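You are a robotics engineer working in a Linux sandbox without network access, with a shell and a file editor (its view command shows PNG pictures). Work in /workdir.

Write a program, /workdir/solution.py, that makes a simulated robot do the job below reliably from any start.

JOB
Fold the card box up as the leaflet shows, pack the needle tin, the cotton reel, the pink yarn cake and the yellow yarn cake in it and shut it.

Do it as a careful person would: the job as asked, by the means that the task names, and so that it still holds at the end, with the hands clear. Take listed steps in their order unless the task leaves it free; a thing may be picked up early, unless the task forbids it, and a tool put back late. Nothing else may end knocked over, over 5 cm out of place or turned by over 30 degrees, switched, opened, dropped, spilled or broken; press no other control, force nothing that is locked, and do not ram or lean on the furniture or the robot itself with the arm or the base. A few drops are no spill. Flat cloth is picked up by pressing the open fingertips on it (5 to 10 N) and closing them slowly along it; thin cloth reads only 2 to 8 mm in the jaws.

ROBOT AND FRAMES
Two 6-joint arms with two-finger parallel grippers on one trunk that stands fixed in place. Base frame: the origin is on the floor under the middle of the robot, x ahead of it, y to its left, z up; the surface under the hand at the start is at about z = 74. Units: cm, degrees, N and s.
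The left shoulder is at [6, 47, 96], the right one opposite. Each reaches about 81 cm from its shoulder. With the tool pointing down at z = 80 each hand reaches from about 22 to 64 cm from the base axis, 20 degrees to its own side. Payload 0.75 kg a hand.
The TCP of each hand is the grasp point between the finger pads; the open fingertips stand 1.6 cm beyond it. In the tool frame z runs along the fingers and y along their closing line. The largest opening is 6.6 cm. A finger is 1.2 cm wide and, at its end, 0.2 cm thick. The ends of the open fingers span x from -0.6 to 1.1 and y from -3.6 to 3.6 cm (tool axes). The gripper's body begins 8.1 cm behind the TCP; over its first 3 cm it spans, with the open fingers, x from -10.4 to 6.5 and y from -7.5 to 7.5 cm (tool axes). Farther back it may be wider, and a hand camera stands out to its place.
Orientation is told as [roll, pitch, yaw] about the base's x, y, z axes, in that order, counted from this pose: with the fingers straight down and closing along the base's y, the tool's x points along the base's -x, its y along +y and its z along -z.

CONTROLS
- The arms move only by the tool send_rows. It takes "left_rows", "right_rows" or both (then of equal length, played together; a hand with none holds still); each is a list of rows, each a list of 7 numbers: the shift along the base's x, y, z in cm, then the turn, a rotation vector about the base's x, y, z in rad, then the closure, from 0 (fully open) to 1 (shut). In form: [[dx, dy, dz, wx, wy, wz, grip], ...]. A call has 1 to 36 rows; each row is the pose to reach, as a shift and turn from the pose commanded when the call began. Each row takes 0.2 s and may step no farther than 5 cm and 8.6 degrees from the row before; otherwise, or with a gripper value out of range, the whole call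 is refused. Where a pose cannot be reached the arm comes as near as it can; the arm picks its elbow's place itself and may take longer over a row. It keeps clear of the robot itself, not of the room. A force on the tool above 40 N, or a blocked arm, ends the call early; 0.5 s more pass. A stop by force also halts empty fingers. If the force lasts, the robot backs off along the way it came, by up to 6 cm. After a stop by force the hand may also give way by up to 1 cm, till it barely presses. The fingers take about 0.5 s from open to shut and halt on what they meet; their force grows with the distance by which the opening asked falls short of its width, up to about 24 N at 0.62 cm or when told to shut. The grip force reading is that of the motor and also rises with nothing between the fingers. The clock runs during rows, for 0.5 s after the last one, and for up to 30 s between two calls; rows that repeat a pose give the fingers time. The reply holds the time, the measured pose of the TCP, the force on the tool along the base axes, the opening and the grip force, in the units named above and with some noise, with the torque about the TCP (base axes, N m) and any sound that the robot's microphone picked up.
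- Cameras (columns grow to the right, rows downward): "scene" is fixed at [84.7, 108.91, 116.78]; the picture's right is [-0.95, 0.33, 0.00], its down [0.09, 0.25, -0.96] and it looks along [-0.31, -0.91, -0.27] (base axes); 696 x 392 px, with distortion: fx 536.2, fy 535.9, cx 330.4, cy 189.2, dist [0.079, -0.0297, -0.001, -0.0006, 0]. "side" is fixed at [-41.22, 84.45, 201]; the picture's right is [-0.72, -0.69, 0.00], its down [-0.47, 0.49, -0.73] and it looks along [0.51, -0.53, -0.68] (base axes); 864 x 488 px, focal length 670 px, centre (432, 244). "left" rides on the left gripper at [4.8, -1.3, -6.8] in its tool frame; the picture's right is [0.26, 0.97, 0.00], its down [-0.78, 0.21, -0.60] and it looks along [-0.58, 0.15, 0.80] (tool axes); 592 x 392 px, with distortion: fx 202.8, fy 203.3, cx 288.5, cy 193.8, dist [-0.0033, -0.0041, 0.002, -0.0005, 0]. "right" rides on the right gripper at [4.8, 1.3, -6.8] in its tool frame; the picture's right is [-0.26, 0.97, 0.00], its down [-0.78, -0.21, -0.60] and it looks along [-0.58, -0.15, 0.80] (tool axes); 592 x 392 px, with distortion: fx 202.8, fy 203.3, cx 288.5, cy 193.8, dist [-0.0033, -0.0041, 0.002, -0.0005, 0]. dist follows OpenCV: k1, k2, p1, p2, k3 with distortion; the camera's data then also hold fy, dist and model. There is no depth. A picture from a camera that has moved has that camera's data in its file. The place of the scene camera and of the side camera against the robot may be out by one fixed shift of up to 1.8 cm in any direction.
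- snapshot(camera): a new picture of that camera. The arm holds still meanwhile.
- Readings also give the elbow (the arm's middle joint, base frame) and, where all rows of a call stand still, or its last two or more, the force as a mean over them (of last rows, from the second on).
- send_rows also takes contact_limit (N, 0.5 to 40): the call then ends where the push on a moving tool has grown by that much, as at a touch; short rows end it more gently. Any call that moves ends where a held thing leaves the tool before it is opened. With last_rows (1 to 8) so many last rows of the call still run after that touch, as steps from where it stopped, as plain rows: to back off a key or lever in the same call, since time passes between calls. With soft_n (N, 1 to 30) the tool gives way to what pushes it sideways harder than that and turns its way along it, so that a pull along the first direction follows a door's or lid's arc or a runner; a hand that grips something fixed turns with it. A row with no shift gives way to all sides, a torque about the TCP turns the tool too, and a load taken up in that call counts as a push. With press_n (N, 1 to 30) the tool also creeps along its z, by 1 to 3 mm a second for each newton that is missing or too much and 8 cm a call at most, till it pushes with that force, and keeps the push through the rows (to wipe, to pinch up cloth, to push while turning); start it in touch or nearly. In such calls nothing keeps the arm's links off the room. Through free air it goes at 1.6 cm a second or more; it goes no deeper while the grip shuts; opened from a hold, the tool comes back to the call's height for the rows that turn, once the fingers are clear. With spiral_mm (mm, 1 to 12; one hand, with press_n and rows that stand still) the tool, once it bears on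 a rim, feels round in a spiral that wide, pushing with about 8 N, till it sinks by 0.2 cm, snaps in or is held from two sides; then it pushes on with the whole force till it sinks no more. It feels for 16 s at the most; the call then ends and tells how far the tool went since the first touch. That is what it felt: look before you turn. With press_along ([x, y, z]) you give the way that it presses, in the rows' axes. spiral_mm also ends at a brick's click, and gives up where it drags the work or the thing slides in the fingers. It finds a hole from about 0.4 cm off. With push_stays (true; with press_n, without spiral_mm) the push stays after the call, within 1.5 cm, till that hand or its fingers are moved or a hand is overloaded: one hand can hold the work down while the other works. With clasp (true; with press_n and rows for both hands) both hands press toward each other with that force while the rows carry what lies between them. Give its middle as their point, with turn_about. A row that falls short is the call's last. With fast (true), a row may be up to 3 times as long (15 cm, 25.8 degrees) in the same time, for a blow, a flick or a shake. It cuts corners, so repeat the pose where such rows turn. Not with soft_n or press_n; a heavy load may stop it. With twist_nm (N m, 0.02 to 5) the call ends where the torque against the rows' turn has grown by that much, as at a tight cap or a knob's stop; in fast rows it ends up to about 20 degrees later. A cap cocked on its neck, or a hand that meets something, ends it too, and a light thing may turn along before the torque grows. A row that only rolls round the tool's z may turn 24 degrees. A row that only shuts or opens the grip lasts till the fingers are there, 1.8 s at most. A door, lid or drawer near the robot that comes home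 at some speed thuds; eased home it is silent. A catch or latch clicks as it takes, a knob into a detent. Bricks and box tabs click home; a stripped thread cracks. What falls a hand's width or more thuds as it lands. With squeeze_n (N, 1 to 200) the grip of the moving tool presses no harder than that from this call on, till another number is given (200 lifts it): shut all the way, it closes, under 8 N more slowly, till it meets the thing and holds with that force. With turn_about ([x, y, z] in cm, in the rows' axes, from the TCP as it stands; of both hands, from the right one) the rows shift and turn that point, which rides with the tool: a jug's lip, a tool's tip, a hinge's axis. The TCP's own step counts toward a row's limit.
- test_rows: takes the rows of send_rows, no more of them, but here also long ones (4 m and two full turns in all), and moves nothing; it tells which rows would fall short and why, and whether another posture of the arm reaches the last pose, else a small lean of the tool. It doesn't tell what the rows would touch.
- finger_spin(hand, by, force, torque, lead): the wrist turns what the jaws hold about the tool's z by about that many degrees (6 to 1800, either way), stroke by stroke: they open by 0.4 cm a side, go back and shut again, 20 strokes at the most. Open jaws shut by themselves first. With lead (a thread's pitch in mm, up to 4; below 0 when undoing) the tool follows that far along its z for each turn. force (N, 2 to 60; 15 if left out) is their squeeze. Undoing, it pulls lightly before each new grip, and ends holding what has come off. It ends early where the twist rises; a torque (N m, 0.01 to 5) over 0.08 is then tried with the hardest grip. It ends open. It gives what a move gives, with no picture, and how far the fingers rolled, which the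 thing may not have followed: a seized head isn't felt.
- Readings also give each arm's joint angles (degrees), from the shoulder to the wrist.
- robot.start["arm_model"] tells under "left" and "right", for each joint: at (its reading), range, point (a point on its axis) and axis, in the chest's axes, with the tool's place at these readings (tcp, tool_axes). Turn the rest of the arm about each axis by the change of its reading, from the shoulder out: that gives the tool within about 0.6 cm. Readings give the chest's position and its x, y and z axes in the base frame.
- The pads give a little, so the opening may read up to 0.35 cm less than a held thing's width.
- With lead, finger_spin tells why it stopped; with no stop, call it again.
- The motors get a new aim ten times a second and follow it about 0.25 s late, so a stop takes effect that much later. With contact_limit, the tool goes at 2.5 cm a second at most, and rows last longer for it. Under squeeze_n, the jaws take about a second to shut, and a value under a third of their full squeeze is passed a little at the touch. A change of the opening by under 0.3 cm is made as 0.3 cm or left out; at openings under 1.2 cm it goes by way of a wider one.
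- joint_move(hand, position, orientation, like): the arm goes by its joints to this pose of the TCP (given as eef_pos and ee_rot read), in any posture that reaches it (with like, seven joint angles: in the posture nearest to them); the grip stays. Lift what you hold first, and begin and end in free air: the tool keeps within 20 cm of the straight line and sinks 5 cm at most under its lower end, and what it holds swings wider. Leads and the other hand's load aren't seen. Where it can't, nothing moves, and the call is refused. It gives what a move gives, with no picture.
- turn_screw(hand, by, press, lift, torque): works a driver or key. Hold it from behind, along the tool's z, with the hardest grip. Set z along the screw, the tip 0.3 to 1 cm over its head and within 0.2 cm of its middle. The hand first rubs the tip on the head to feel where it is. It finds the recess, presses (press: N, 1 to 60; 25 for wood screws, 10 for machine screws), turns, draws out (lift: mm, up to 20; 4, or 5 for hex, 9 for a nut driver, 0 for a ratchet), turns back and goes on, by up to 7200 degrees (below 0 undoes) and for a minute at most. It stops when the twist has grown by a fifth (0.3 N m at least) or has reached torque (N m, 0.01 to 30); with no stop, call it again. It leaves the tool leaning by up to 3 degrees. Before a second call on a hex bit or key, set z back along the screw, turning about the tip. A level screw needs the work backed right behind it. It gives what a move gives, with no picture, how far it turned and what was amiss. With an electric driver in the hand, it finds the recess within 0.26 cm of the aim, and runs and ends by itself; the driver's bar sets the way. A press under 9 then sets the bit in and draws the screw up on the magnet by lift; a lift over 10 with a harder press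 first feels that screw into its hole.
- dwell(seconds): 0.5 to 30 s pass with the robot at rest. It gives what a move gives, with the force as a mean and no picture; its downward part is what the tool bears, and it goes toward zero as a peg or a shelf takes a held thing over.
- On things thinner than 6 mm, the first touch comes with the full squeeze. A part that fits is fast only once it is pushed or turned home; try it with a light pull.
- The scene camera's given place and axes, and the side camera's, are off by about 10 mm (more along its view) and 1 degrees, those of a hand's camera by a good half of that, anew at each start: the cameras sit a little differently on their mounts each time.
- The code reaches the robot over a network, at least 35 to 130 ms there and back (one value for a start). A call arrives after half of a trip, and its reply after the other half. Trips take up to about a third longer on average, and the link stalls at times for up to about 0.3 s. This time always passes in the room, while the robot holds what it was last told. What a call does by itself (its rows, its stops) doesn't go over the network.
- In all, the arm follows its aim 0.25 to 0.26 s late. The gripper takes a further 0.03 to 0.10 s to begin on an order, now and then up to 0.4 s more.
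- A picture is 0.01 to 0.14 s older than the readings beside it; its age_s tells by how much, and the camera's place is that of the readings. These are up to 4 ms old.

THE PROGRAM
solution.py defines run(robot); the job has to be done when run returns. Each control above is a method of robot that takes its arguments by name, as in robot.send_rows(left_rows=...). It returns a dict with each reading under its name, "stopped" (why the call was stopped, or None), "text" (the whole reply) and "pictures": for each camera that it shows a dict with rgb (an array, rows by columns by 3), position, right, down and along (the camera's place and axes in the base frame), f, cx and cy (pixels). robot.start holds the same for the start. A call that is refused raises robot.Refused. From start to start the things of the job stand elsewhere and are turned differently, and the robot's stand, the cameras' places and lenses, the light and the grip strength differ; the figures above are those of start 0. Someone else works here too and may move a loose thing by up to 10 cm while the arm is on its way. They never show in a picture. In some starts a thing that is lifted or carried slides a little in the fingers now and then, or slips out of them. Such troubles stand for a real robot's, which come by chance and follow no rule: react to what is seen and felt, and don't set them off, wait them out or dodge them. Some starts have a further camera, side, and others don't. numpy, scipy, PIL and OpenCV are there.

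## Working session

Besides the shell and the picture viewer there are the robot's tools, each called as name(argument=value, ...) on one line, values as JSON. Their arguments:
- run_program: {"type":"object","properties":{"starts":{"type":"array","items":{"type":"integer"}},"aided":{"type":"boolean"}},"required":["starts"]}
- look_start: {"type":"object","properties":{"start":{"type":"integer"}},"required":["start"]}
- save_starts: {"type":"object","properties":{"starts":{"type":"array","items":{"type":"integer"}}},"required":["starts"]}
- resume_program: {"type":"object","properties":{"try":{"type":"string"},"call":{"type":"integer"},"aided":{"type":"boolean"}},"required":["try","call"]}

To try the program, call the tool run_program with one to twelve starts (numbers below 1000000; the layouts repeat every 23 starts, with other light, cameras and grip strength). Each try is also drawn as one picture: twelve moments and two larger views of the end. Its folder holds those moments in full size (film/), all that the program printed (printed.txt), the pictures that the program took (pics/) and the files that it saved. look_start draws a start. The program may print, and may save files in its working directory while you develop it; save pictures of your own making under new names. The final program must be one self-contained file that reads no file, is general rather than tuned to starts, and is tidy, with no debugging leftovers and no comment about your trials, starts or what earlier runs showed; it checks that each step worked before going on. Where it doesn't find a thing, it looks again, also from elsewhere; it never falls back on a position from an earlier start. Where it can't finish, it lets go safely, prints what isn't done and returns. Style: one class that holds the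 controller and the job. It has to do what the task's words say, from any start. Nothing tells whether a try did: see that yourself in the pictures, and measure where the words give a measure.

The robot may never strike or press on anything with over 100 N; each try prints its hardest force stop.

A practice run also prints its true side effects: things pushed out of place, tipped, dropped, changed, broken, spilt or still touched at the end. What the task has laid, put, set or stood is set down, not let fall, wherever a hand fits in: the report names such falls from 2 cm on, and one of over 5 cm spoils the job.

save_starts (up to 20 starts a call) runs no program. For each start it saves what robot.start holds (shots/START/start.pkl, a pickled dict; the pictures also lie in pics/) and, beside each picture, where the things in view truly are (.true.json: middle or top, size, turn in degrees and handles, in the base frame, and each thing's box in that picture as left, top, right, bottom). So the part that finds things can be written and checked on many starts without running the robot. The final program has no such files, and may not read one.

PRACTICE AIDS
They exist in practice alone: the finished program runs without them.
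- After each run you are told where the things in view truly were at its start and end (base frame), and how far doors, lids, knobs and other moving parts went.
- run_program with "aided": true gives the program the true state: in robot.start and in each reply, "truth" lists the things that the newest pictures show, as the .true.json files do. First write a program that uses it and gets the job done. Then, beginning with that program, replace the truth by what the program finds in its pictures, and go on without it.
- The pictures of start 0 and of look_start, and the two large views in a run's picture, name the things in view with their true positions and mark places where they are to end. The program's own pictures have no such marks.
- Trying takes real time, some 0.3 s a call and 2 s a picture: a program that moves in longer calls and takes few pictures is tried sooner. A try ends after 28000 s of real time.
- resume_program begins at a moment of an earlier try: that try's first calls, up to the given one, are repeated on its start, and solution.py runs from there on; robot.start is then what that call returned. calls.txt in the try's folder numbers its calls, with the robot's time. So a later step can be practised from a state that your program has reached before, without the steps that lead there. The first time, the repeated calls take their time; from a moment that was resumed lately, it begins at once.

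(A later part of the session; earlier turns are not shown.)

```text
truly, parts that move: card box left back ear turns from 90 (shut) to 0 (open) degrees: 0 at the start, -140.1 to 0.4 on the way, -78.7 at the end; card box front wall turns from 90 (shut) to 0 (open) degrees: -0 at the start, -14 to 0.7 on the way, 0.1 at the end; card box left lid wing turns from 90 (shut) to 0 (open) degrees: 0 at the start, 0 to 0.6 on the way, 0.5 at the end; card box wall top turns from 90 (shut) to 0 (open) degrees: -0 at the start, -0.3 to 3.7 on the way, -0.3 at the end; card box right side turns from 90 (shut) to 0 (open) degrees: -0 at the start, -0 to 142.9 on the way, 83.7 at the end; card box back wall turns from 90 (shut) to 0 (open) degrees: -0 at the start, -0.3 to 3.5 on the way, -0.3 at the end; card box left side turns from 90 (shut) to 0 (open) degrees: -0 at the start, -0 to 156.9 on the way, 89.9 at the end; card box lid turns from 90 (shut) to 0 (open) degrees: 0 at the start, -1.3 to 0.1 on the way, -1.3 at the end
[222] MISHAP until:777 | act:1074 | go:350 | move:300 | play:342 a move was stopped
[237] MISHAP until:774 | done:1062 | look:615 the box is not to be seen
[251] MISHAP until:774 | done:1062 | look:615 the box is not to be seen
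[265] MISHAP until:774 | done:1062 | look:615 the box is not to be seen
[279] MISHAP until:774 | done:1062 | look:615 the box is not to be seen
[283] MISHAP run:1493 | f:1590 | fold_ears:1089 | fold_ear:1078 | until:780 it did not work in several tries
enough
t=548 side+1=83.7 front ear+1=88.4 back ear+1=-4.8 side-1=89.9 front ear-1=88.3 back ear-1=-78.7

start 3: the program ran to its end; ended at 618 s after 328 calls; force stops 0; side effects: none; picture: runs/087_start3/film.png
truly, at the start (base frame, cm): card box middle [35.4, -10.5, 74.1], turned -29.0 degrees; needle tin middle [54.4, -44.3, 74.9], turned -45.0 degrees; card box inside top [35.5, -10.4, 74.3], turned -29.0 degrees; cotton reel middle [23.6, -45.3, 75.1], turned -12.0 degrees; pink yarn cake middle [62.4, 29.5, 75.2], turned -52.0 degrees; yellow yarn cake middle [32.9, 36.5, 75.2], turned 48.0 degrees; card box left back ear middle [31.5, 4.6, 74.1], turned to 0.0 degrees (shut 90.0, open 0.0); card box front wall middle [29.8, -20.4, 74.1], turned to -0.0 degrees (shut 90.0, open 0.0); card box wall top middle [28.3, -23.0, 74.1], turned to -0.0 degrees (shut 90.0, open 0.0); card box inner wall middle [26.9, -25.5, 74.1], turned to -0.0 degrees (shut 90.0, open 0.0); card box left lid wing middle [37.9, 13.9, 74.1], turned to 0.0 degrees (shut 90.0, open 0.0); card box left front ear middle [20.4, -15.0, 74.1], turned to -0.0 degrees (shut 90.0, open 0.0); card box right front ear middle [39.3, -25.6, 74.1], turned to -0.0 degrees (shut 90.0, open 0.0); card box left side middle [26.0, -5.2, 74.1], turned to -0.0 degrees (shut 90.0, open 0.0); card box right side middle [44.8, -15.8, 74.1], turned to -0.0 degrees (shut 90.0, open 0.0); card box back wall middle [41.0, -0.6, 74.1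], turned to -0.0 degrees (shut 90.0, open 0.0)
truly, at the end (base frame, cm): card box middle [38.9, -1.5, 74.2], turned 2.0 degrees; needle tin middle [54.4, -44.3, 74.9], turned -45.0 degrees; card box inside top [38.9, -1.4, 74.3], turned 2.0 degrees; cotton reel middle [23.6, -45.3, 75.1], turned -12.0 degrees; pink yarn cake middle [62.4, 29.5, 75.2], turned -52.0 degrees; yellow yarn cake middle [32.8, 42.6, 75.2], turned 48.0 degrees; card box wall top middle [39.3, -9.9, 79.6], turned to 73.6 degrees (shut 90.0, open 0.0); card box inner wall middle [39.3, -9.5, 77.0], turned to 105.3 degrees (shut 90.0, open 0.0); card box front wall middle [39.3, -10.2, 76.8], turned to 89.7 degrees (shut 90.0, open 0.0); card box right back ear middle [43.9, 7.0, 76.9], turned to 90.9 degrees (shut 90.0, open 0.0); card box left back ear middle [33.3, 6.5, 76.9], turned to 91.2 degrees (shut 90.0, open 0.0); card box right front ear middle [44.6, -9.6, 76.9], turned to 89.9 degrees (shut 90.0, open 0.0); card box left front ear middle [34.0, -10.1, 76.9], turned to 89.9 degrees (shut 90.0, open 0.0); card box right side middle [47.2, -1.2, 76.8], turned to 88.4 degrees (shut 90.0, open 0.0); card box left side middle [30.7, -1.9, 76.8], turned to 88.4 degrees (shut 90.0, open 0.0); card box back wall middle [38.5, 9.8, 74.2], turned to -0.0 degrees (shut 90.0, open 0.0)
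truly, parts that move: card box left back ear turns from 90 (shut) to 0 (open) degrees: 0 at the start, -9 to 157.2 on the way, 91.2 at the end; card box front wall turns from 90 (shut) to 0 (open) degrees: -0 at the start, -0.1 to 91.1 on the way, 89.7 at the end; card box wall top turns from 90 (shut) to 0 (open) degrees: -0 at the start, -0 to 86.1 on the way, 73.6 at the end; card box inner wall turns from 90 (shut) to 0 (open) degrees: -0 at the start, -0 to 110.1 on the way, 105.3 at the end; card box left lid wing turns from 90 (shut) to 0 (open) degrees: 0 at the start, 0 to 0.6 on the way, 0.5 at the end; card box left front ear turns from 90 (shut) to 0 (open) degrees: -0 at the start, -9.1 to 157.2 on the way, 89.9 at the end; card box right front ear turns from 90 (shut) to 0 (open) degrees: -0 at the start, -19.8 to 155.2 on the way, 89.9 at the end; card box left side turns from 90 (shut) to 0 (open) degrees: -0 at the start, -0 to 139 on the way, 88.4 at the end
[324] MISHAP run:1493 | f:1590 | lock_front_wall:1179 | until:780 it did not work in several tries
Not done, as it did not work in several tries: lock the front wall, fold the back wall, fold the far wing, fold the near wing, fold the flap, pack the needle tin, pack the cotton reel, pack the pink yarn cake, pack the yellow yarn cake, shut the lid
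t=618 front wall=89.7 wall top=73.6 inner wall=105.3 side+1=88.4 front ear+1=89.9 back ear+1=90.9 side-1=88.4 front ear-1=89.9 back ear-1=91.2

start 4: the program ran to its end; ended at 539 s after 297 calls; force stops 1, the hardest at 40 N; side effects: none; picture: runs/087_start4/film.png
truly, at the start (base frame, cm): card box middle [46.9, -14.5, 74.1], turned 6.0 degrees; needle tin middle [45.5, -46.3, 74.9], turned 17.0 degrees; card box inside top [46.8, -14.3, 74.3], turned 6.0 degrees; cotton reel middle [29.3, -47.2, 75.1], turned -135.0 degrees; pink yarn cake middle [39.2, 30.6, 75.2], turned 61.0 degrees; yellow yarn cake middle [64.1, 23.2, 75.2], turned -98.0 degrees; card box left front ear middle [37.3, -26.8, 74.1], turned to -0.0 degrees (shut 90.0, open 0.0); card box left side middle [36.1, -15.6, 74.1], turned to -0.0 degrees (shut 90.0, open 0.0); card box front wall middle [48.1, -25.7, 74.1], turned to -0.0 degrees (shut 90.0, open 0.0); card box wall top middle [48.4, -28.7, 74.1], turned to -0.0 degrees (shut 90.0, open 0.0); card box inner wall middle [48.7, -31.6, 74.1], turned to -0.0 degrees (shut 90.0, open 0.0); card box left lid wing middle [34.7, 6.8, 74.1], turned to 0.0 degrees (shut 90.0, open 0.0); card box right front ear middle [58.8, -24.5, 74.1], turned to -0.0 degrees (shut 90.0, open 0.0); card box left back ear middle [34.9, -4.5, 74.1], turned to 0.0 degrees (shut 90.0, open 0.0); card box right side middle [57.6, -13.3, 74.1], turned to -0.0 degrees (shut 90.0, open 0.0); card box back wall middle [45.6, -3.2, 74.1], turned to -0.0 degrees (shut 90.0, open 0.0)
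truly, at the end (base frame, cm): card box middle [32.4, -25.4, 74.2], turned -94.0 degrees; needle tin middle [45.5, -46.3, 74.9], turned 17.0 degrees; card box inside top [32.6, -25.4, 74.3], turned -94.0 degrees; cotton reel middle [29.3, -47.2, 75.1], turned -135.0 degrees; pink yarn cake middle [39.9, 42.5, 75.2], turned 61.0 degrees; yellow yarn cake middle [64.1, 23.2, 75.2], turned -98.0 degrees; card box left back ear middle [43.7, -15.9, 76.7], turned to -38.0 degrees (shut 90.0, open 0.0); card box left side middle [33.0, -17.0, 76.8], turned to 84.9 degrees (shut 90.0, open 0.0); card box left front ear middle [25.1, -13.6, 76.6], turned to -94.0 degrees (shut 90.0, open 0.0); card box back wall middle [43.7, -26.1, 74.2], turned to -0.1 degrees (shut 90.0, open 0.0); card box left lid wing middle [55.5, -17.1, 74.2], turned to -0.7 degrees (shut 90.0, open 0.0); card box right back ear middle [43.1, -34.8, 76.8], turned to -3.4 degrees (shut 90.0, open 0.0); card box right side middle [31.8, -33.9, 76.8], turned to 82.4 degrees (shut 90.0, open 0.0); card box lid middle [54.5, -26.9, 74.2], turned to 0.3 degrees (shut 90.0, open 0.0); card box front wall middle [21.1, -24.6, 74.2], turned to 0.5 degrees (shut 90.0, open 0.0); card box wall top middle [18.1, -24.4, 74.2], turned to 0.5 degrees (shut 90.0, open 0.0)
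truly, parts that move: card box left front ear turns from 90 (shut) to 0 (open) degrees: -0 at the start, -140.1 to 0.3 on the way, -94 at the end; card box left side turns from 90 (shut) to 0 (open) degrees: -0 at the start, -0 to 158.6 on the way, 84.9 at the end; card box front wall turns from 90 (shut) to 0 (open) degrees: -0 at the start, -0 to 2.1 on the way, 0.5 at the end; card box wall top turns from 90 (shut) to 0 (open) degrees: -0 at the start, -0 to 0.5 on the way, 0.5 at the end; card box inner wall turns from 90 (shut) to 0 (open) degrees: -0 at the start, -0 to 0.2 on the way, 0.2 at the end; card box left lid wing turns from 90 (shut) to 0 (open) degrees: 0 at the start, -0.7 to 0.7 on the way, -0.7 at the end; card box right front ear turns from 90 (shut) to 0 (open) degrees: -0 at the start, -15.8 to 0.2 on the way, 0.2 at the end; card box left back ear turns from 90 (shut) to 0 (open) degrees: 0 at the start, -71.1 to 0.3 on the way, -38 at the end
[130] MISHAP until:777 | act:1043 | fold_flank:1002 | lift:991 | go:985 | move:300 | play:342 a move was stopped
[247] MISHAP until:774 | done:1062 | look:615 the box is not to be seen
[261] MISHAP until:774 | done:1062 | look:615 the box is not to be seen
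[275] MISHAP until:774 | done:1062 | look:615 the box is not to be seen
[289] MISHAP until:774 | done:1062 | look:615 the box is not to be seen
[293] MISHAP run:1493 | f:1590 | fold_ears:1089 | fold_ear:1078 | until:780 it did not work in several tries
enough
t=538 side+1=82.4 back ear+1=-3.4 side-1=84.9 front ear-1=-94.0 back ear-1=-38.0

start 5: the program ran to its end; ended at 570 s after 317 calls; force stops 0; side effects: none; picture: runs/087_start5/film.png
truly, at the start (base frame, cm): card box middle [39.2, -5.4, 74.1], turned 1.0 degrees; needle tin middle [43.2, -33.1, 74.9], turned -23.0 degrees; card box inside top [39.2, -5.3, 74.3], turned 1.0 degrees; cotton reel middle [59.0, -24.3, 75.1], turned -43.0 degrees; pink yarn cake middle [40.4, 35.3, 75.2], turned -104.0 degrees; yellow yarn cake middle [54.2, 32.4, 75.2], turned 89.0 degrees; card box front wall middle [39.4, -16.8, 74.1], turned to -0.0 degrees (shut 90.0, open 0.0); card box wall top middle [39.4, -19.8, 74.1], turned to -0.0 degrees (shut 90.0, open 0.0); card box inner wall middle [39.5, -22.7, 74.1], turned to -0.0 degrees (shut 90.0, open 0.0); card box left front ear middle [28.6, -16.9, 74.1], turned to -0.0 degrees (shut 90.0, open 0.0); card box right front ear middle [50.2, -16.5, 74.1], turned to -0.0 degrees (shut 90.0, open 0.0); card box left side middle [28.4, -5.6, 74.1], turned to -0.0 degrees (shut 90.0, open 0.0); card box right side middle [50.0, -5.3, 74.1], turned to -0.0 degrees (shut 90.0, open 0.0); card box left lid wing middle [29.1, 16.9, 74.1], turned to 0.0 degrees (shut 90.0, open 0.0); card box lid middle [38.9, 16.7, 74.1], turned to 0.0 degrees (shut 90.0, open 0.0); card box left back ear middle [28.2, 5.6, 74.1], turned to 0.0 degrees (shut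 90.0, open 0.0)
truly, at the end (base frame, cm): card box middle [33.1, 20.3, 74.2], turned 96.0 degrees; needle tin middle [43.8, -35.9, 74.9], turned -23.0 degrees; card box inside top [33.0, 20.3, 74.3], turned 96.0 degrees; cotton reel middle [59.0, -24.3, 75.1], turned -43.0 degrees; pink yarn cake middle [39.9, 42.2, 75.2], turned -104.0 degrees; yellow yarn cake middle [53.8, 42.5, 75.2], turned 90.0 degrees; card box left front ear middle [43.2, 10.3, 76.8], turned to -77.5 degrees (shut 90.0, open 0.0); card box left side middle [34.0, 12.2, 76.9], turned to 89.8 degrees (shut 90.0, open 0.0); card box left back ear middle [25.4, 8.4, 76.9], turned to -78.9 degrees (shut 90.0, open 0.0); card box front wall middle [44.4, 21.5, 74.2], turned to 0.4 degrees (shut 90.0, open 0.0); card box right front ear middle [41.1, 26.7, 77.1], turned to 85.8 degrees (shut 90.0, open 0.0); card box wall top middle [47.4, 21.8, 74.2], turned to -0.3 degrees (shut 90.0, open 0.0); card box inner wall middle [50.3, 22.1, 74.2], turned to -0.3 degrees (shut 90.0, open 0.0); card box right side middle [32.3, 28.8, 76.8], turned to 83.1 degrees (shut 90.0, open 0.0); card box back wall middle [21.9, 19.2, 74.2], turned to -0.7 degrees (shut 90.0, open 0.0); card box right back ear middle [21.1, 27.9, 76.8], turned to -5.9 degrees (shut 90.0, open 0.0)
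truly, parts that move: card box front wall turns from 90 (shut) to 0 (open) degrees: -0 at the start, -11.6 to 2.6 on the way, 0.4 at the end; card box wall top turns from 90 (shut) to 0 (open) degrees: -0 at the start, -1.1 to 3.2 on the way, -0.3 at the end; card box inner wall turns from 90 (shut) to 0 (open) degrees: -0 at the start, -0.6 to 5.8 on the way, -0.3 at the end; card box left front ear turns from 90 (shut) to 0 (open) degrees: -0 at the start, -140.1 to 0.2 on the way, -77.5 at the end; card box right front ear turns from 90 (shut) to 0 (open) degrees: -0 at the start, -18.2 to 152.2 on the way, 85.8 at the end; card box left side turns from 90 (shut) to 0 (open) degrees: -0 at the start, -0 to 159.1 on the way, 89.8 at the end; card box right side turns from 90 (shut) to 0 (open) degrees: -0 at the start, -0 to 142.8 on the way, 83.1 at the end; card box left lid wing turns from 90 (shut) to 0 (open) degrees: 0 at the start, 0 to 0.6 on the way, 0.4 at the end
[252] MISHAP until:777 | act:1074 | go:350 | move:300 | play:342 a move was stopped
[267] MISHAP until:774 | done:1062 | look:615 the box is not to be seen
[281] MISHAP until:774 | done:1062 | look:615 the box is not to be seen
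[295] MISHAP until:774 | done:1062 | look:615 the box is not to be seen
[309] MISHAP until:774 | done:1062 | look:615 the box is not to be seen
[313] MISHAP run:1493 | f:1590 | fold_ears:1089 | fold_ear:1078 | until:780 it did not work in several tries
enough
t=570 side+1=83.1 front ear+1=85.8 back ear+1=-5.9 side-1=89.8 front ear-1=-77.5 back ear-1=-78.9

start 6: the program ran to its end; ended at 462 s after 266 calls; force stops 0; side effects: pack yellow on the floor; picture: runs/087_start6/film.png
truly, at the start (base frame, cm): card box middle [44.0, -10.1, 74.1], turned 171.0 degrees; needle tin middle [58.7, -46.3, 74.9], turned -111.0 degrees; card box inside top [44.0, -10.2, 74.3], turned 171.0 degrees; cotton reel middle [24.2, -21.4, 75.1], turned 126.0 degrees; pink yarn cake middle [38.4, 36.7, 75.2], turned 55.0 degrees; yellow yarn cake middle [57.1, 36.7, 75.2], turned -28.0 degrees; card box back wall middle [42.2, -21.2, 74.1], turned to -0.0 degrees (shut 90.0, open 0.0); card box right back ear middle [31.6, -19.5, 74.1], turned to 0.0 degrees (shut 90.0, open 0.0); card box right side middle [33.3, -8.4, 74.1], turned to -0.0 degrees (shut 90.0, open 0.0); card box lid middle [40.5, -31.9, 74.1], turned to 0.0 degrees (shut 90.0, open 0.0); card box right lid wing middle [30.8, -30.7, 74.1], turned to 0.0 degrees (shut 90.0, open 0.0); card box left back ear middle [52.9, -22.9, 74.1], turned to 0.0 degrees (shut 90.0, open 0.0); card box left side middle [54.7, -11.7, 74.1], turned to -0.0 degrees (shut 90.0, open 0.0); card box left lid wing middle [50.1, -33.8, 74.1], turned to 0.0 degrees (shut 90.0, open 0.0); card box front wall middle [45.8, 1.1, 74.1], turned to -0.0 degrees (shut 90.0, open 0.0); card box right front ear middle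 [35.1, 2.7, 74.1], turned to -0.0 degrees (shut 90.0, open 0.0)
truly, at the end (base frame, cm): card box middle [33.2, 23.9, 74.2], turned -84.0 degrees; needle tin middle [58.7, -46.3, 74.9], turned -111.0 degrees; card box inside top [33.3, 23.9, 74.3], turned -84.0 degrees; cotton reel middle [30.0, -48.2, 75.1], turned 126.0 degrees; pink yarn cake middle [25.7, 59.4, 75.2], turned 139.0 degrees; yellow yarn cake middle [15.0, 153.4, 2.4], turned 99.0 degrees; card box right back ear middle [44.8, 15.1, 76.8], turned to -40.2 degrees (shut 90.0, open 0.0); card box right side middle [34.1, 15.8, 76.8], turned to 90.2 degrees (shut 90.0, open 0.0); card box right front ear middle [25.6, 12.0, 76.8], turned to -80.3 degrees (shut 90.0, open 0.0); card box back wall middle [44.4, 25.1, 74.2], turned to -0.1 degrees (shut 90.0, open 0.0); card box right lid wing middle [56.6, 16.6, 74.2], turned to -0.4 degrees (shut 90.0, open 0.0); card box left back ear middle [43.4, 33.6, 76.8], turned to -0.6 degrees (shut 90.0, open 0.0); card box left side middle [32.2, 32.4, 76.8], turned to 81.4 degrees (shut 90.0, open 0.0); card box lid middle [55.2, 26.3, 74.2], turned to 0.1 degrees (shut 90.0, open 0.0); card box front wall middle [21.9, 22.6, 74.2], turned to 0.5 degrees (shut 90.0, open 0.0); card box wall top middle [18.9, 22.3, 74.2], turned to 0.2 degrees (shut 90.0, open 0.0)
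truly, parts that move: card box back wall turns from 90 (shut) to 0 (open) degrees: -0 at the start, -8.8 to 0.2 on the way, -0.1 at the end; card box right back ear turns from 90 (shut) to 0 (open) degrees: 0 at the start, -74.7 to 0.1 on the way, -40.2 at the end; card box right side turns from 90 (shut) to 0 (open) degrees: -0 at the start, -0 to 159.8 on the way, 90.2 at the end; card box lid turns from 90 (shut) to 0 (open) degrees: 0 at the start, 0 to 6.8 on the way, 0.1 at the end; card box right lid wing turns from 90 (shut) to 0 (open) degrees: 0 at the start, -0.4 to 0.7 on the way, -0.4 at the end; card box left back ear turns from 90 (shut) to 0 (open) degrees: 0 at the start, -10.7 to 0.2 on the way, -0.6 at the end; card box left side turns from 90 (shut) to 0 (open) degrees: -0 at the start, -0 to 139.8 on the way, 81.4 at the end; card box left lid wing turns from 90 (shut) to 0 (open) degrees: 0 at the start, 0 to 0.9 on the way, 0.9 at the end
[201] MISHAP until:777 | act:1074 | go:350 | move:300 | play:342 a move was stopped
[216] MISHAP until:774 | done:1062 | look:615 the box is not to be seen
[230] MISHAP until:774 | done:1062 | look:615 the box is not to be seen
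[244] MISHAP until:774 | done:1062 | look:615 the box is not to be seen
[258] MISHAP until:774 | done:1062 | look:615 the box is not to be seen
[262] MISHAP run:1493 | f:1590 | fold_ears:1089 | fold_ear:1078 | until:780 it did not work in several tries
enough
t=462 side+1=81.4 side-1=90.2 front ear-1=-80.3 back ear-1=-40.2

start 7: the program ran to its end; ended at 618 s after 321 calls; force stops 0; side effects: none; picture: runs/087_start7/film.png
truly, at the start (base frame, cm): card box middle [44.6, 0.3, 74.1], turned 165.0 degrees; needle tin middle [41.3, -40.2, 74.9], turned -38.0 degrees; card box inside top [44.6, 0.1, 74.3], turned 165.0 degrees; cotton reel middle [61.6, -49.1, 75.1], turned -64.0 degrees; pink yarn cake middle [56.4, 37.5, 75.2], turned -92.0 degrees; yellow yarn cake middle [36.2, 40.5, 75.2], turned -41.0 degrees; card box right front ear middle [37.0, 13.9, 74.1], turned to -0.0 degrees (shut 90.0, open 0.0); card box wall top middle [48.2, 14.1, 74.1], turned to -0.0 degrees (shut 90.0, open 0.0); card box inner wall middle [49.0, 17.0, 74.1], turned to -0.0 degrees (shut 90.0, open 0.0); card box front wall middle [47.5, 11.2, 74.1], turned to -0.0 degrees (shut 90.0, open 0.0); card box right side middle [34.1, 3.0, 74.1], turned to -0.0 degrees (shut 90.0, open 0.0); card box right back ear middle [31.3, -7.9, 74.1], turned to 0.0 degrees (shut 90.0, open 0.0); card box right lid wing middle [29.5, -19.0, 74.1], turned to 0.0 degrees (shut 90.0, open 0.0); card box back wall middle [41.7, -10.7, 74.1], turned to -0.0 degrees (shut 90.0, open 0.0); card box lid middle [39.0, -21.1, 74.1], turned to 0.0 degrees (shut 90.0, open 0.0); card box left front ear middle [57.9, 8.4, 74.1], turned to -0.0 degrees (shut 90.0, open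 0.0)
truly, at the end (base frame, cm): card box middle [39.3, 2.7, 74.1], turned 179.0 degrees; needle tin middle [41.7, -43.7, 74.9], turned -38.0 degrees; card box inside top [39.3, 2.5, 74.3], turned 179.0 degrees; cotton reel middle [61.6, -49.1, 75.1], turned -64.0 degrees; pink yarn cake middle [56.4, 37.5, 75.2], turned -92.0 degrees; yellow yarn cake middle [36.2, 40.5, 75.2], turned -41.0 degrees; card box inner wall middle [39.5, 12.2, 79.8], turned to 69.2 degrees (shut 90.0, open 0.0); card box wall top middle [39.5, 14.7, 78.6], turned to 41.8 degrees (shut 90.0, open 0.0); card box right back ear middle [33.7, -5.5, 77.0], turned to 90.4 degrees (shut 90.0, open 0.0); card box left back ear middle [44.7, -5.7, 77.2], turned to 89.7 degrees (shut 90.0, open 0.0); card box left front ear middle [45.0, 11.0, 77.2], turned to 87.5 degrees (shut 90.0, open 0.0); card box right front ear middle [34.0, 11.2, 77.0], turned to 88.5 degrees (shut 90.0, open 0.0); card box front wall middle [39.5, 13.1, 76.2], turned to 51.0 degrees (shut 90.0, open 0.0); card box back wall middle [39.1, -8.6, 74.1], turned to -0.0 degrees (shut 90.0, open 0.0); card box right side middle [30.9, 2.9, 76.8], turned to 85.7 degrees (shut 90.0, open 0.0); card box left side middle [47.8, 2.5, 76.8], turned to 82.6 degrees (shut 90.0, open 0.0)
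truly, parts that move: card box right front ear turns from 90 (shut) to 0 (open) degrees: -0 at the start, -20.9 to 156.9 on the way, 88.5 at the end; card box wall top turns from 90 (shut) to 0 (open) degrees: -0 at the start, -0.1 to 75.8 on the way, 41.8 at the end; card box inner wall turns from 90 (shut) to 0 (open) degrees: -0 at the start, -0 to 116.4 on the way, 69.2 at the end; card box front wall turns from 90 (shut) to 0 (open) degrees: -0 at the start, -0.1 to 91.1 on the way, 51 at the end; card box right side turns from 90 (shut) to 0 (open) degrees: -0 at the start, -0 to 143.7 on the way, 85.7 at the end; card box right back ear turns from 90 (shut) to 0 (open) degrees: 0 at the start, -20.8 to 156.6 on the way, 90.4 at the end; card box right lid wing turns from 90 (shut) to 0 (open) degrees: 0 at the start, 0 to 0.5 on the way, 0.4 at the end; card box back wall turns from 90 (shut) to 0 (open) degrees: -0 at the start, -0.7 to 0.5 on the way, -0 at the end
[317] MISHAP run:1493 | f:1590 | lock_front_wall:1179 | until:780 it did not work in several tries
Not done, as it did not work in several tries: lock the front wall, fold the back wall, fold the far wing, fold the near wing, fold the flap, pack the needle tin, pack the cotton reel, pack the pink yarn cake, pack the yellow yarn cake, shut the lid
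t=618 front wall=51.0 wall top=41.8 inner wall=69.2 side+1=82.6 front ear+1=87.5 back ear+1=89.7 side-1=85.7 front ear-1=88.5 back ear-1=90.4

start 8: the program ran to its end; ended at 616 s after 327 calls; force stops 1, the hardest at 40 N; side effects: none; picture: runs/087_start8/film.png
truly, at the start (base frame, cm): card box middle [37.1, -7.4, 74.1], turned 3.0 degrees; needle tin middle [38.4, -37.9, 74.9], turned -144.0 degrees; card box inside top [37.1, -7.2, 74.3], turned 3.0 degrees; cotton reel middle [26.9, -43.0, 75.1], turned -108.0 degrees; pink yarn cake middle [34.9, 33.6, 75.2], turned -70.0 degrees; yellow yarn cake middle [40.0, 47.9, 75.2], turned 56.0 degrees; card box inner wall middle [38.0, -24.6, 74.1], turned to -0.0 degrees (shut 90.0, open 0.0); card box wall top middle [37.9, -21.7, 74.1], turned to -0.0 degrees (shut 90.0, open 0.0); card box right front ear middle [48.5, -18.1, 74.1], turned to -0.0 degrees (shut 90.0, open 0.0); card box front wall middle [37.7, -18.7, 74.1], turned to -0.0 degrees (shut 90.0, open 0.0); card box lid middle [36.0, 14.7, 74.1], turned to 0.0 degrees (shut 90.0, open 0.0); card box left lid wing middle [26.2, 14.5, 74.1], turned to 0.0 degrees (shut 90.0, open 0.0); card box back wall middle [36.5, 3.9, 74.1], turned to -0.0 degrees (shut 90.0, open 0.0); card box left back ear middle [25.7, 3.3, 74.1], turned to 0.0 degrees (shut 90.0, open 0.0); card box lid flap middle [35.4, 25.0, 74.1], turned to 0.0 degrees (shut 90.0, open 0.0); card box right lid wing middle [45.7, 15.6, 74.1], turned to 0.0 degrees (shut 90.0, open 0.0)
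truly, at the end (base frame, cm): card box middle [39.2, -1.4, 74.1], turned 0.0 degrees; needle tin middle [38.4, -37.9, 74.9], turned -144.0 degrees; card box inside top [39.2, -1.3, 74.3], turned 0.0 degrees; cotton reel middle [26.9, -43.0, 75.1], turned -108.0 degrees; pink yarn cake middle [29.2, 42.1, 75.2], turned -70.0 degrees; yellow yarn cake middle [40.0, 47.9, 75.2], turned 56.0 degrees; card box inner wall middle [39.2, -11.1, 80.0], turned to 71.4 degrees (shut 90.0, open 0.0); card box wall top middle [39.3, -13.4, 78.6], turned to 34.0 degrees (shut 90.0, open 0.0); card box left back ear middle [33.5, 6.8, 77.2], turned to 90.8 degrees (shut 90.0, open 0.0); card box right back ear middle [44.7, 7.0, 77.2], turned to 89.8 degrees (shut 90.0, open 0.0); card box right front ear middle [44.8, -9.8, 77.2], turned to 88.4 degrees (shut 90.0, open 0.0); card box left front ear middle [33.6, -9.9, 77.2], turned to 88.4 degrees (shut 90.0, open 0.0); card box front wall middle [39.3, -11.8, 76.2], turned to 51.2 degrees (shut 90.0, open 0.0); card box back wall middle [39.1, 9.9, 74.2], turned to 0.1 degrees (shut 90.0, open 0.0); card box left side middle [30.6, -1.5, 76.8], turned to 81.9 degrees (shut 90.0, open 0.0); card box right side middle [47.7, -1.4, 76.8], turned to 82.5 degrees (shut 90.0, open 0.0)
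truly, parts that move: card box inner wall turns from 90 (shut) to 0 (open) degrees: -0 at the start, -0 to 121.3 on the way, 71.4 at the end; card box wall top turns from 90 (shut) to 0 (open) degrees: -0 at the start, -0.1 to 60.3 on the way, 34 at the end; card box right front ear turns from 90 (shut) to 0 (open) degrees: -0 at the start, -10 to 155.2 on the way, 88.4 at the end; card box front wall turns from 90 (shut) to 0 (open) degrees: -0 at the start, -0.1 to 92 on the way, 51.2 at the end; card box lid turns from 90 (shut) to 0 (open) degrees: 0 at the start, -0.5 to 0.2 on the way, -0.1 at the end; card box left lid wing turns from 90 (shut) to 0 (open) degrees: 0 at the start, 0 to 0.4 on the way, 0.4 at the end; card box back wall turns from 90 (shut) to 0 (open) degrees: -0 at the start, -0.4 to 4.8 on the way, 0.1 at the end; card box left back ear turns from 90 (shut) to 0 (open) degrees: 0 at the start, -14.6 to 156.6 on the way, 90.8 at the end
[138] MISHAP until:777 | act:1043 | fold_flank:1016 | go:985 | move:300 | play:342 a move was stopped
[323] MISHAP run:1493 | f:1590 | lock_front_wall:1179 | until:780 it did not work in several tries
Not done, as it did not work in several tries: lock the front wall, fold the back wall, fold the far wing, fold the near wing, fold the flap, pack the needle tin, pack the cotton reel, pack the pink yarn cake, pack the yellow yarn cake, shut the lid
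t=616 front wall=51.2 wall top=34.0 inner wall=71.4 side+1=82.5 front ear+1=88.4 back ear+1=89.8 side-1=81.9 front ear-1=88.4 back ear-1=90.8

start 9: the program ran to its end; ended at 482 s after 264 calls; force stops 0; side effects: pack reel on the floor; picture: runs/087_start9/film.png
truly, at the start (base frame, cm): card box middle [34.3, -6.3, 74.1], turned -36.0 degrees; needle tin middle [36.0, -35.1, 74.9], turned 119.0 degrees; card box inside top [34.4, -6.1, 74.3], turned -36.0 degrees; cotton reel middle [58.5, -22.2, 75.1], turned -101.0 degrees; pink yarn cake middle [42.9, 34.2, 75.2], turned 32.0 degrees; yellow yarn cake middle [42.4, 55.5, 75.2], turned -6.0 degrees; card box left lid wing middle [39.6, 17.6, 74.1], turned to 0.0 degrees (shut 90.0, open 0.0); card box front wall middle [27.6, -15.4, 74.1], turned to -0.0 degrees (shut 90.0, open 0.0); card box wall top middle [25.8, -17.8, 74.1], turned to -0.0 degrees (shut 90.0, open 0.0); card box left back ear middle [32.2, 9.2, 74.1], turned to 0.0 degrees (shut 90.0, open 0.0); card box left front ear middle [18.9, -9.0, 74.1], turned to -0.0 degrees (shut 90.0, open 0.0); card box inner wall middle [24.1, -20.2, 74.1], turned to 0.0 degrees (shut 90.0, open 0.0); card box lid middle [47.3, 11.6, 74.1], turned to 0.0 degrees (shut 90.0, open 0.0); card box left side middle [25.5, 0.1, 74.1], turned to -0.0 degrees (shut 90.0, open 0.0); card box right front ear middle [36.4, -21.7, 74.1], turned to -0.0 degrees (shut 90.0, open 0.0); card box lid flap middle [53.4, 20.0, 74.1], turned to 0.0 degrees (shut 90.0, open 0.0)
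truly, at the end (base frame, cm): card box middle [33.2, -24.9, 74.2], turned -99.0 degrees; needle tin middle [33.1, -39.6, 74.9], turned -163.0 degrees; card box inside top [33.3, -25.0, 74.3], turned -99.0 degrees; cotton reel middle [-25.0, -71.7, 2.0], turned -55.0 degrees; pink yarn cake middle [44.0, 42.2, 75.2], turned 32.0 degrees; yellow yarn cake middle [42.4, 55.5, 75.2], turned -6.0 degrees; card box left back ear middle [45.2, -16.8, 76.8], turned to -38.4 degrees (shut 90.0, open 0.0); card box left side middle [34.5, -16.9, 76.8], turned to 89.7 degrees (shut 90.0, open 0.0); card box left front ear middle [26.2, -12.6, 76.8], turned to -80.5 degrees (shut 90.0, open 0.0); card box back wall middle [44.4, -26.7, 74.2], turned to -0.0 degrees (shut 90.0, open 0.0); card box left lid wing middle [56.9, -18.8, 74.2], turned to -0.2 degrees (shut 90.0, open 0.0); card box right side middle [31.8, -33.4, 76.8], turned to 81.9 degrees (shut 90.0, open 0.0); card box right back ear middle [42.9, -35.2, 76.8], turned to -0.7 degrees (shut 90.0, open 0.0); card box lid middle [55.0, -28.4, 74.2], turned to 0.0 degrees (shut 90.0, open 0.0); card box front wall middle [22.0, -23.1, 74.2], turned to 0.4 degrees (shut 90.0, open 0.0); card box wall top middle [19.0, -22.7, 74.2], turned to 0.2 degrees (shut 90.0, open 0.0)
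truly, parts that move: card box left lid wing turns from 90 (shut) to 0 (open) degrees: 0 at the start, -0.2 to 0.8 on the way, -0.2 at the end; card box front wall turns from 90 (shut) to 0 (open) degrees: -0 at the start, -0 to 2.1 on the way, 0.4 at the end; card box wall top turns from 90 (shut) to 0 (open) degrees: -0 at the start, -0.1 to 0.2 on the way, 0.2 at the end; card box left back ear turns from 90 (shut) to 0 (open) degrees: 0 at the start, -70.6 to 0.3 on the way, -38.4 at the end; card box left front ear turns from 90 (shut) to 0 (open) degrees: -0 at the start, -140.1 to 0.3 on the way, -80.5 at the end; card box inner wall turns from 90 (shut) to 0 (open) degrees: 0 at the start, -0.1 to 0.1 on the way, 0.1 at the end; card box lid turns from 90 (shut) to 0 (open) degrees: 0 at the start, 0 to 6.9 on the way, 0 at the end; card box left side turns from 90 (shut) to 0 (open) degrees: -0 at the start, -0 to 158.5 on the way, 89.7 at the end
[199] MISHAP until:777 | act:1074 | go:350 | move:300 | play:342 a move was stopped
[214] MISHAP until:774 | done:1062 | look:615 the box is not to be seen
[228] MISHAP until:774 | done:1062 | look:615 the box is not to be seen
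[242] MISHAP until:774 | done:1062 | look:615 the box is not to be seen
[256] MISHAP until:774 | done:1062 | look:615 the box is not to be seen
[260] MISHAP run:1493 | f:1590 | fold_ears:1089 | fold_ear:1078 | until:780 it did not work in several tries
enough
t=482 side+1=81.9 side-1=89.7 front ear-1=-80.5 back ear-1=-38.4

start 22: the program ran to its end; ended at 451 s after 247 calls; force stops 0; side effects: none; picture: runs/087_start22/film.png
truly, at the start (base frame, cm): card box middle [37.8, -3.7, 74.1], turned 6.0 degrees; needle tin middle [51.7, -31.6, 74.9], turned 37.0 degrees; card box inside top [37.8, -3.5, 74.3], turned 6.0 degrees; cotton reel middle [25.4, -32.7, 75.1], turned 152.0 degrees; pink yarn cake middle [54.2, 33.6, 75.2], turned -103.0 degrees; yellow yarn cake middle [45.9, 42.2, 75.2], turned -101.0 degrees; card box lid middle [35.4, 18.3, 74.1], turned to 0.0 degrees (shut 90.0, open 0.0); card box back wall middle [36.6, 7.6, 74.1], turned to -0.0 degrees (shut 90.0, open 0.0); card box left lid wing middle [25.7, 17.6, 74.1], turned to 0.0 degrees (shut 90.0, open 0.0); card box left back ear middle [25.9, 6.4, 74.1], turned to 0.0 degrees (shut 90.0, open 0.0); card box right lid wing middle [45.1, 19.7, 74.1], turned to 0.0 degrees (shut 90.0, open 0.0); card box right back ear middle [47.3, 8.7, 74.1], turned to 0.0 degrees (shut 90.0, open 0.0); card box left side middle [27.1, -4.8, 74.1], turned to -0.0 degrees (shut 90.0, open 0.0); card box lid flap middle [34.3, 28.6, 74.1], turned to 0.0 degrees (shut 90.0, open 0.0); card box left front ear middle [28.3, -16.0, 74.1], turned to -0.0 degrees (shut 90.0, open 0.0); card box front wall middle [39.1, -14.9, 74.1], turned to -0.0 degrees (shut 90.0, open 0.0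)
truly, at the end (base frame, cm): card box middle [33.2, -26.3, 74.2], turned -100.0 degrees; needle tin middle [47.7, -45.2, 74.9], turned 40.0 degrees; pink yarn cake middle [54.2, 50.5, 75.2], turned -103.0 degrees; yellow yarn cake middle [45.9, 42.2, 75.2], turned -101.0 degrees; card box left back ear middle [45.4, -18.2, 76.8], turned to -39.3 degrees (shut 90.0, open 0.0); card box left side middle [34.6, -18.2, 76.8], turned to 89.2 degrees (shut 90.0, open 0.0); card box left front ear middle [26.4, -13.8, 76.8], turned to -80.1 degrees (shut 90.0, open 0.0); card box back wall middle [44.4, -28.2, 74.2], turned to 0.0 degrees (shut 90.0, open 0.0); card box left lid wing middle [57.0, -20.5, 74.2], turned to -0.2 degrees (shut 90.0, open 0.0); card box right side middle [31.7, -34.7, 76.8], turned to 80.2 degrees (shut 90.0, open 0.0); card box right back ear middle [42.8, -36.7, 76.8], turned to -0.7 degrees (shut 90.0, open 0.0); card box front wall middle [22.0, -24.3, 74.2], turned to 0.6 degrees (shut 90.0, open 0.0); card box lid middle [55.0, -30.1, 74.2], turned to -0.0 degrees (shut 90.0, open 0.0); card box wall top middle [19.1, -23.8, 74.2], turned to 0.5 degrees (shut 90.0, open 0.0); card box right front ear middle [20.6, -32.8, 76.8], turned to -0.1 degrees (shut 90.0, open 0.0); card box inner wall middle [16.2, -23.3, 74.3], turned to 0.3 degrees (shut 90.0, open 0.0)
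truly, parts that move: card box lid turns from 90 (shut) to 0 (open) degrees: 0 at the start, 0 to 6.9 on the way, -0 at the end; card box back wall turns from 90 (shut) to 0 (open) degrees: -0 at the start, -9 to 0.1 on the way, 0 at the end; card box left lid wing turns from 90 (shut) to 0 (open) degrees: 0 at the start, -1.5 to 0.6 on the way, -0.2 at the end; card box left back ear turns from 90 (shut) to 0 (open) degrees: 0 at the start, -71.9 to 0.3 on the way, -39.3 at the end; card box right lid wing turns from 90 (shut) to 0 (open) degrees: 0 at the start, 0 to 1 on the way, 1 at the end; card box right back ear turns from 90 (shut) to 0 (open) degrees: 0 at the start, -7.2 to 0.2 on the way, -0.7 at the end; card box left side turns from 90 (shut) to 0 (open) degrees: -0 at the start, -0 to 158.9 on the way, 89.2 at the end; card box lid flap turns from 90 (shut) to 0 (open) degrees: 0 at the start, 0 to 0.4 on the way, 0.4 at the end
[182] MISHAP until:777 | act:1074 | go:350 | move:300 | play:342 a move was stopped
[197] MISHAP until:774 | done:1062 | look:615 the box is not to be seen
[211] MISHAP until:774 | done:1062 | look:615 the box is not to be seen
[225] MISHAP until:774 | done:1062 | look:615 the box is not to be seen
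[239] MISHAP until:774 | done:1062 | look:615 the box is not to be seen
[243] MISHAP run:1493 | f:1590 | fold_ears:1089 | fold_ear:1078 | until:780 it did not work in several tries
enough
t=451 side+1=80.2 side-1=89.2 front ear-1=-80.1 back ear-1=-39.3

start 12: the program ran to its end; ended at 471 s after 268 calls; force stops 0; side effects: none; picture: runs/087_start12/film.png
truly, at the start (base frame, cm): card box middle [41.5, -0.7, 74.1], turned 23.0 degrees; needle tin middle [42.6, -35.3, 74.9], turned 62.0 degrees; card box inside top [41.4, -0.6, 74.3], turned 23.0 degrees; cotton reel middle [50.9, -46.1, 75.1], turned -140.0 degrees; pink yarn cake middle [48.8, 33.5, 75.2], turned 65.0 degrees; yellow yarn cake middle [65.1, 24.0, 75.2], turned 110.0 degrees; card box back wall middle [37.0, 9.7, 74.1], turned to -0.0 degrees (shut 90.0, open 0.0); card box lid middle [32.7, 19.6, 74.1], turned to -0.0 degrees (shut 90.0, open 0.0); card box left back ear middle [27.1, 5.3, 74.1], turned to 0.0 degrees (shut 90.0, open 0.0); card box left lid wing middle [23.6, 16.0, 74.1], turned to 0.0 degrees (shut 90.0, open 0.0); card box right lid wing middle [41.5, 23.8, 74.1], turned to 0.0 degrees (shut 90.0, open 0.0); card box right back ear middle [46.9, 13.9, 74.1], turned to 0.0 degrees (shut 90.0, open 0.0); card box lid flap middle [28.6, 29.1, 74.1], turned to 0.0 degrees (shut 90.0, open 0.0); card box left side middle [31.5, -5.0, 74.1], turned to -0.0 degrees (shut 90.0, open 0.0); card box left front ear middle [36.0, -15.4, 74.1], turned to -0.0 degrees (shut 90.0, open 0.0); card box right side middle [51.4, 3.5, 74.1], turned to -0.0 degrees (shut 90.0, open 0.0)
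truly, at the end (base frame, cm): card box middle [33.3, -25.0, 74.2], turned -99.0 degrees; needle tin middle [41.5, -38.8, 74.9], turned 82.0 degrees; card box inside top [33.5, -25.0, 74.3], turned -99.0 degrees; cotton reel middle [50.9, -46.1, 75.1], turned -140.0 degrees; pink yarn cake middle [48.2, 41.9, 75.2], turned 65.0 degrees; yellow yarn cake middle [65.1, 24.0, 75.2], turned 110.0 degrees; card box left back ear middle [45.3, -16.8, 76.8], turned to -38.2 degrees (shut 90.0, open 0.0); card box left side middle [34.5, -17.0, 76.8], turned to 90.1 degrees (shut 90.0, open 0.0); card box left front ear middle [26.3, -12.8, 76.8], turned to -80.6 degrees (shut 90.0, open 0.0); card box back wall middle [44.5, -26.7, 74.2], turned to 0.0 degrees (shut 90.0, open 0.0); card box left lid wing middle [57.0, -18.8, 74.2], turned to -0.3 degrees (shut 90.0, open 0.0); card box right side middle [32.0, -33.4, 76.8], turned to 83.5 degrees (shut 90.0, open 0.0); card box right back ear middle [43.1, -35.4, 76.8], turned to -5.7 degrees (shut 90.0, open 0.0); card box lid middle [55.2, -28.4, 74.2], turned to -0.0 degrees (shut 90.0, open 0.0); card box front wall middle [22.1, -23.3, 74.2], turned to 0.5 degrees (shut 90.0, open 0.0); card box wall top middle [19.1, -22.9, 74.2], turned to 0.4 degrees (shut 90.0, open 0.0)
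truly, parts that move: card box back wall turns from 90 (shut) to 0 (open) degrees: -0 at the start, -10.7 to 0.1 on the way, 0 at the end; card box lid turns from 90 (shut) to 0 (open) degrees: -0 at the start, -0.1 to 8.2 on the way, -0 at the end; card box left back ear turns from 90 (shut) to 0 (open) degrees: 0 at the start, -70.8 to 0.3 on the way, -38.2 at the end; card box left lid wing turns from 90 (shut) to 0 (open) degrees: 0 at the start, -3.4 to 0.7 on the way, -0.3 at the end; card box right lid wing turns from 90 (shut) to 0 (open) degrees: 0 at the start, 0 to 0.6 on the way, 0.6 at the end; card box right back ear turns from 90 (shut) to 0 (open) degrees: 0 at the start, -19.1 to 0.2 on the way, -5.7 at the end; card box lid flap turns from 90 (shut) to 0 (open) degrees: 0 at the start, 0 to 0.6 on the way, 0.6 at the end; card box left side turns from 90 (shut) to 0 (open) degrees: -0 at the start, -0 to 158.5 on the way, 90.1 at the end
[203] MISHAP until:777 | act:1074 | go:350 | move:300 | play:342 a move was stopped
[218] MISHAP until:774 | done:1062 | look:615 the box is not to be seen
[232] MISHAP until:774 | done:1062 | look:615 the box is not to be seen
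[246] MISHAP until:774 | done:1062 | look:615 the box is not to be seen
[260] MISHAP until:774 | done:1062 | look:615 the box is not to be seen
[264] MISHAP run:1493 | f:1590 | fold_ears:1089 | fold_ear:1078 | until:780 it did not work in several tries
enough
t=470 side+1=83.5 front ear+1=-5.7 back ear+1=-5.7 side-1=90.1 front ear-1=-80.6 back ear-1=-38.2
```

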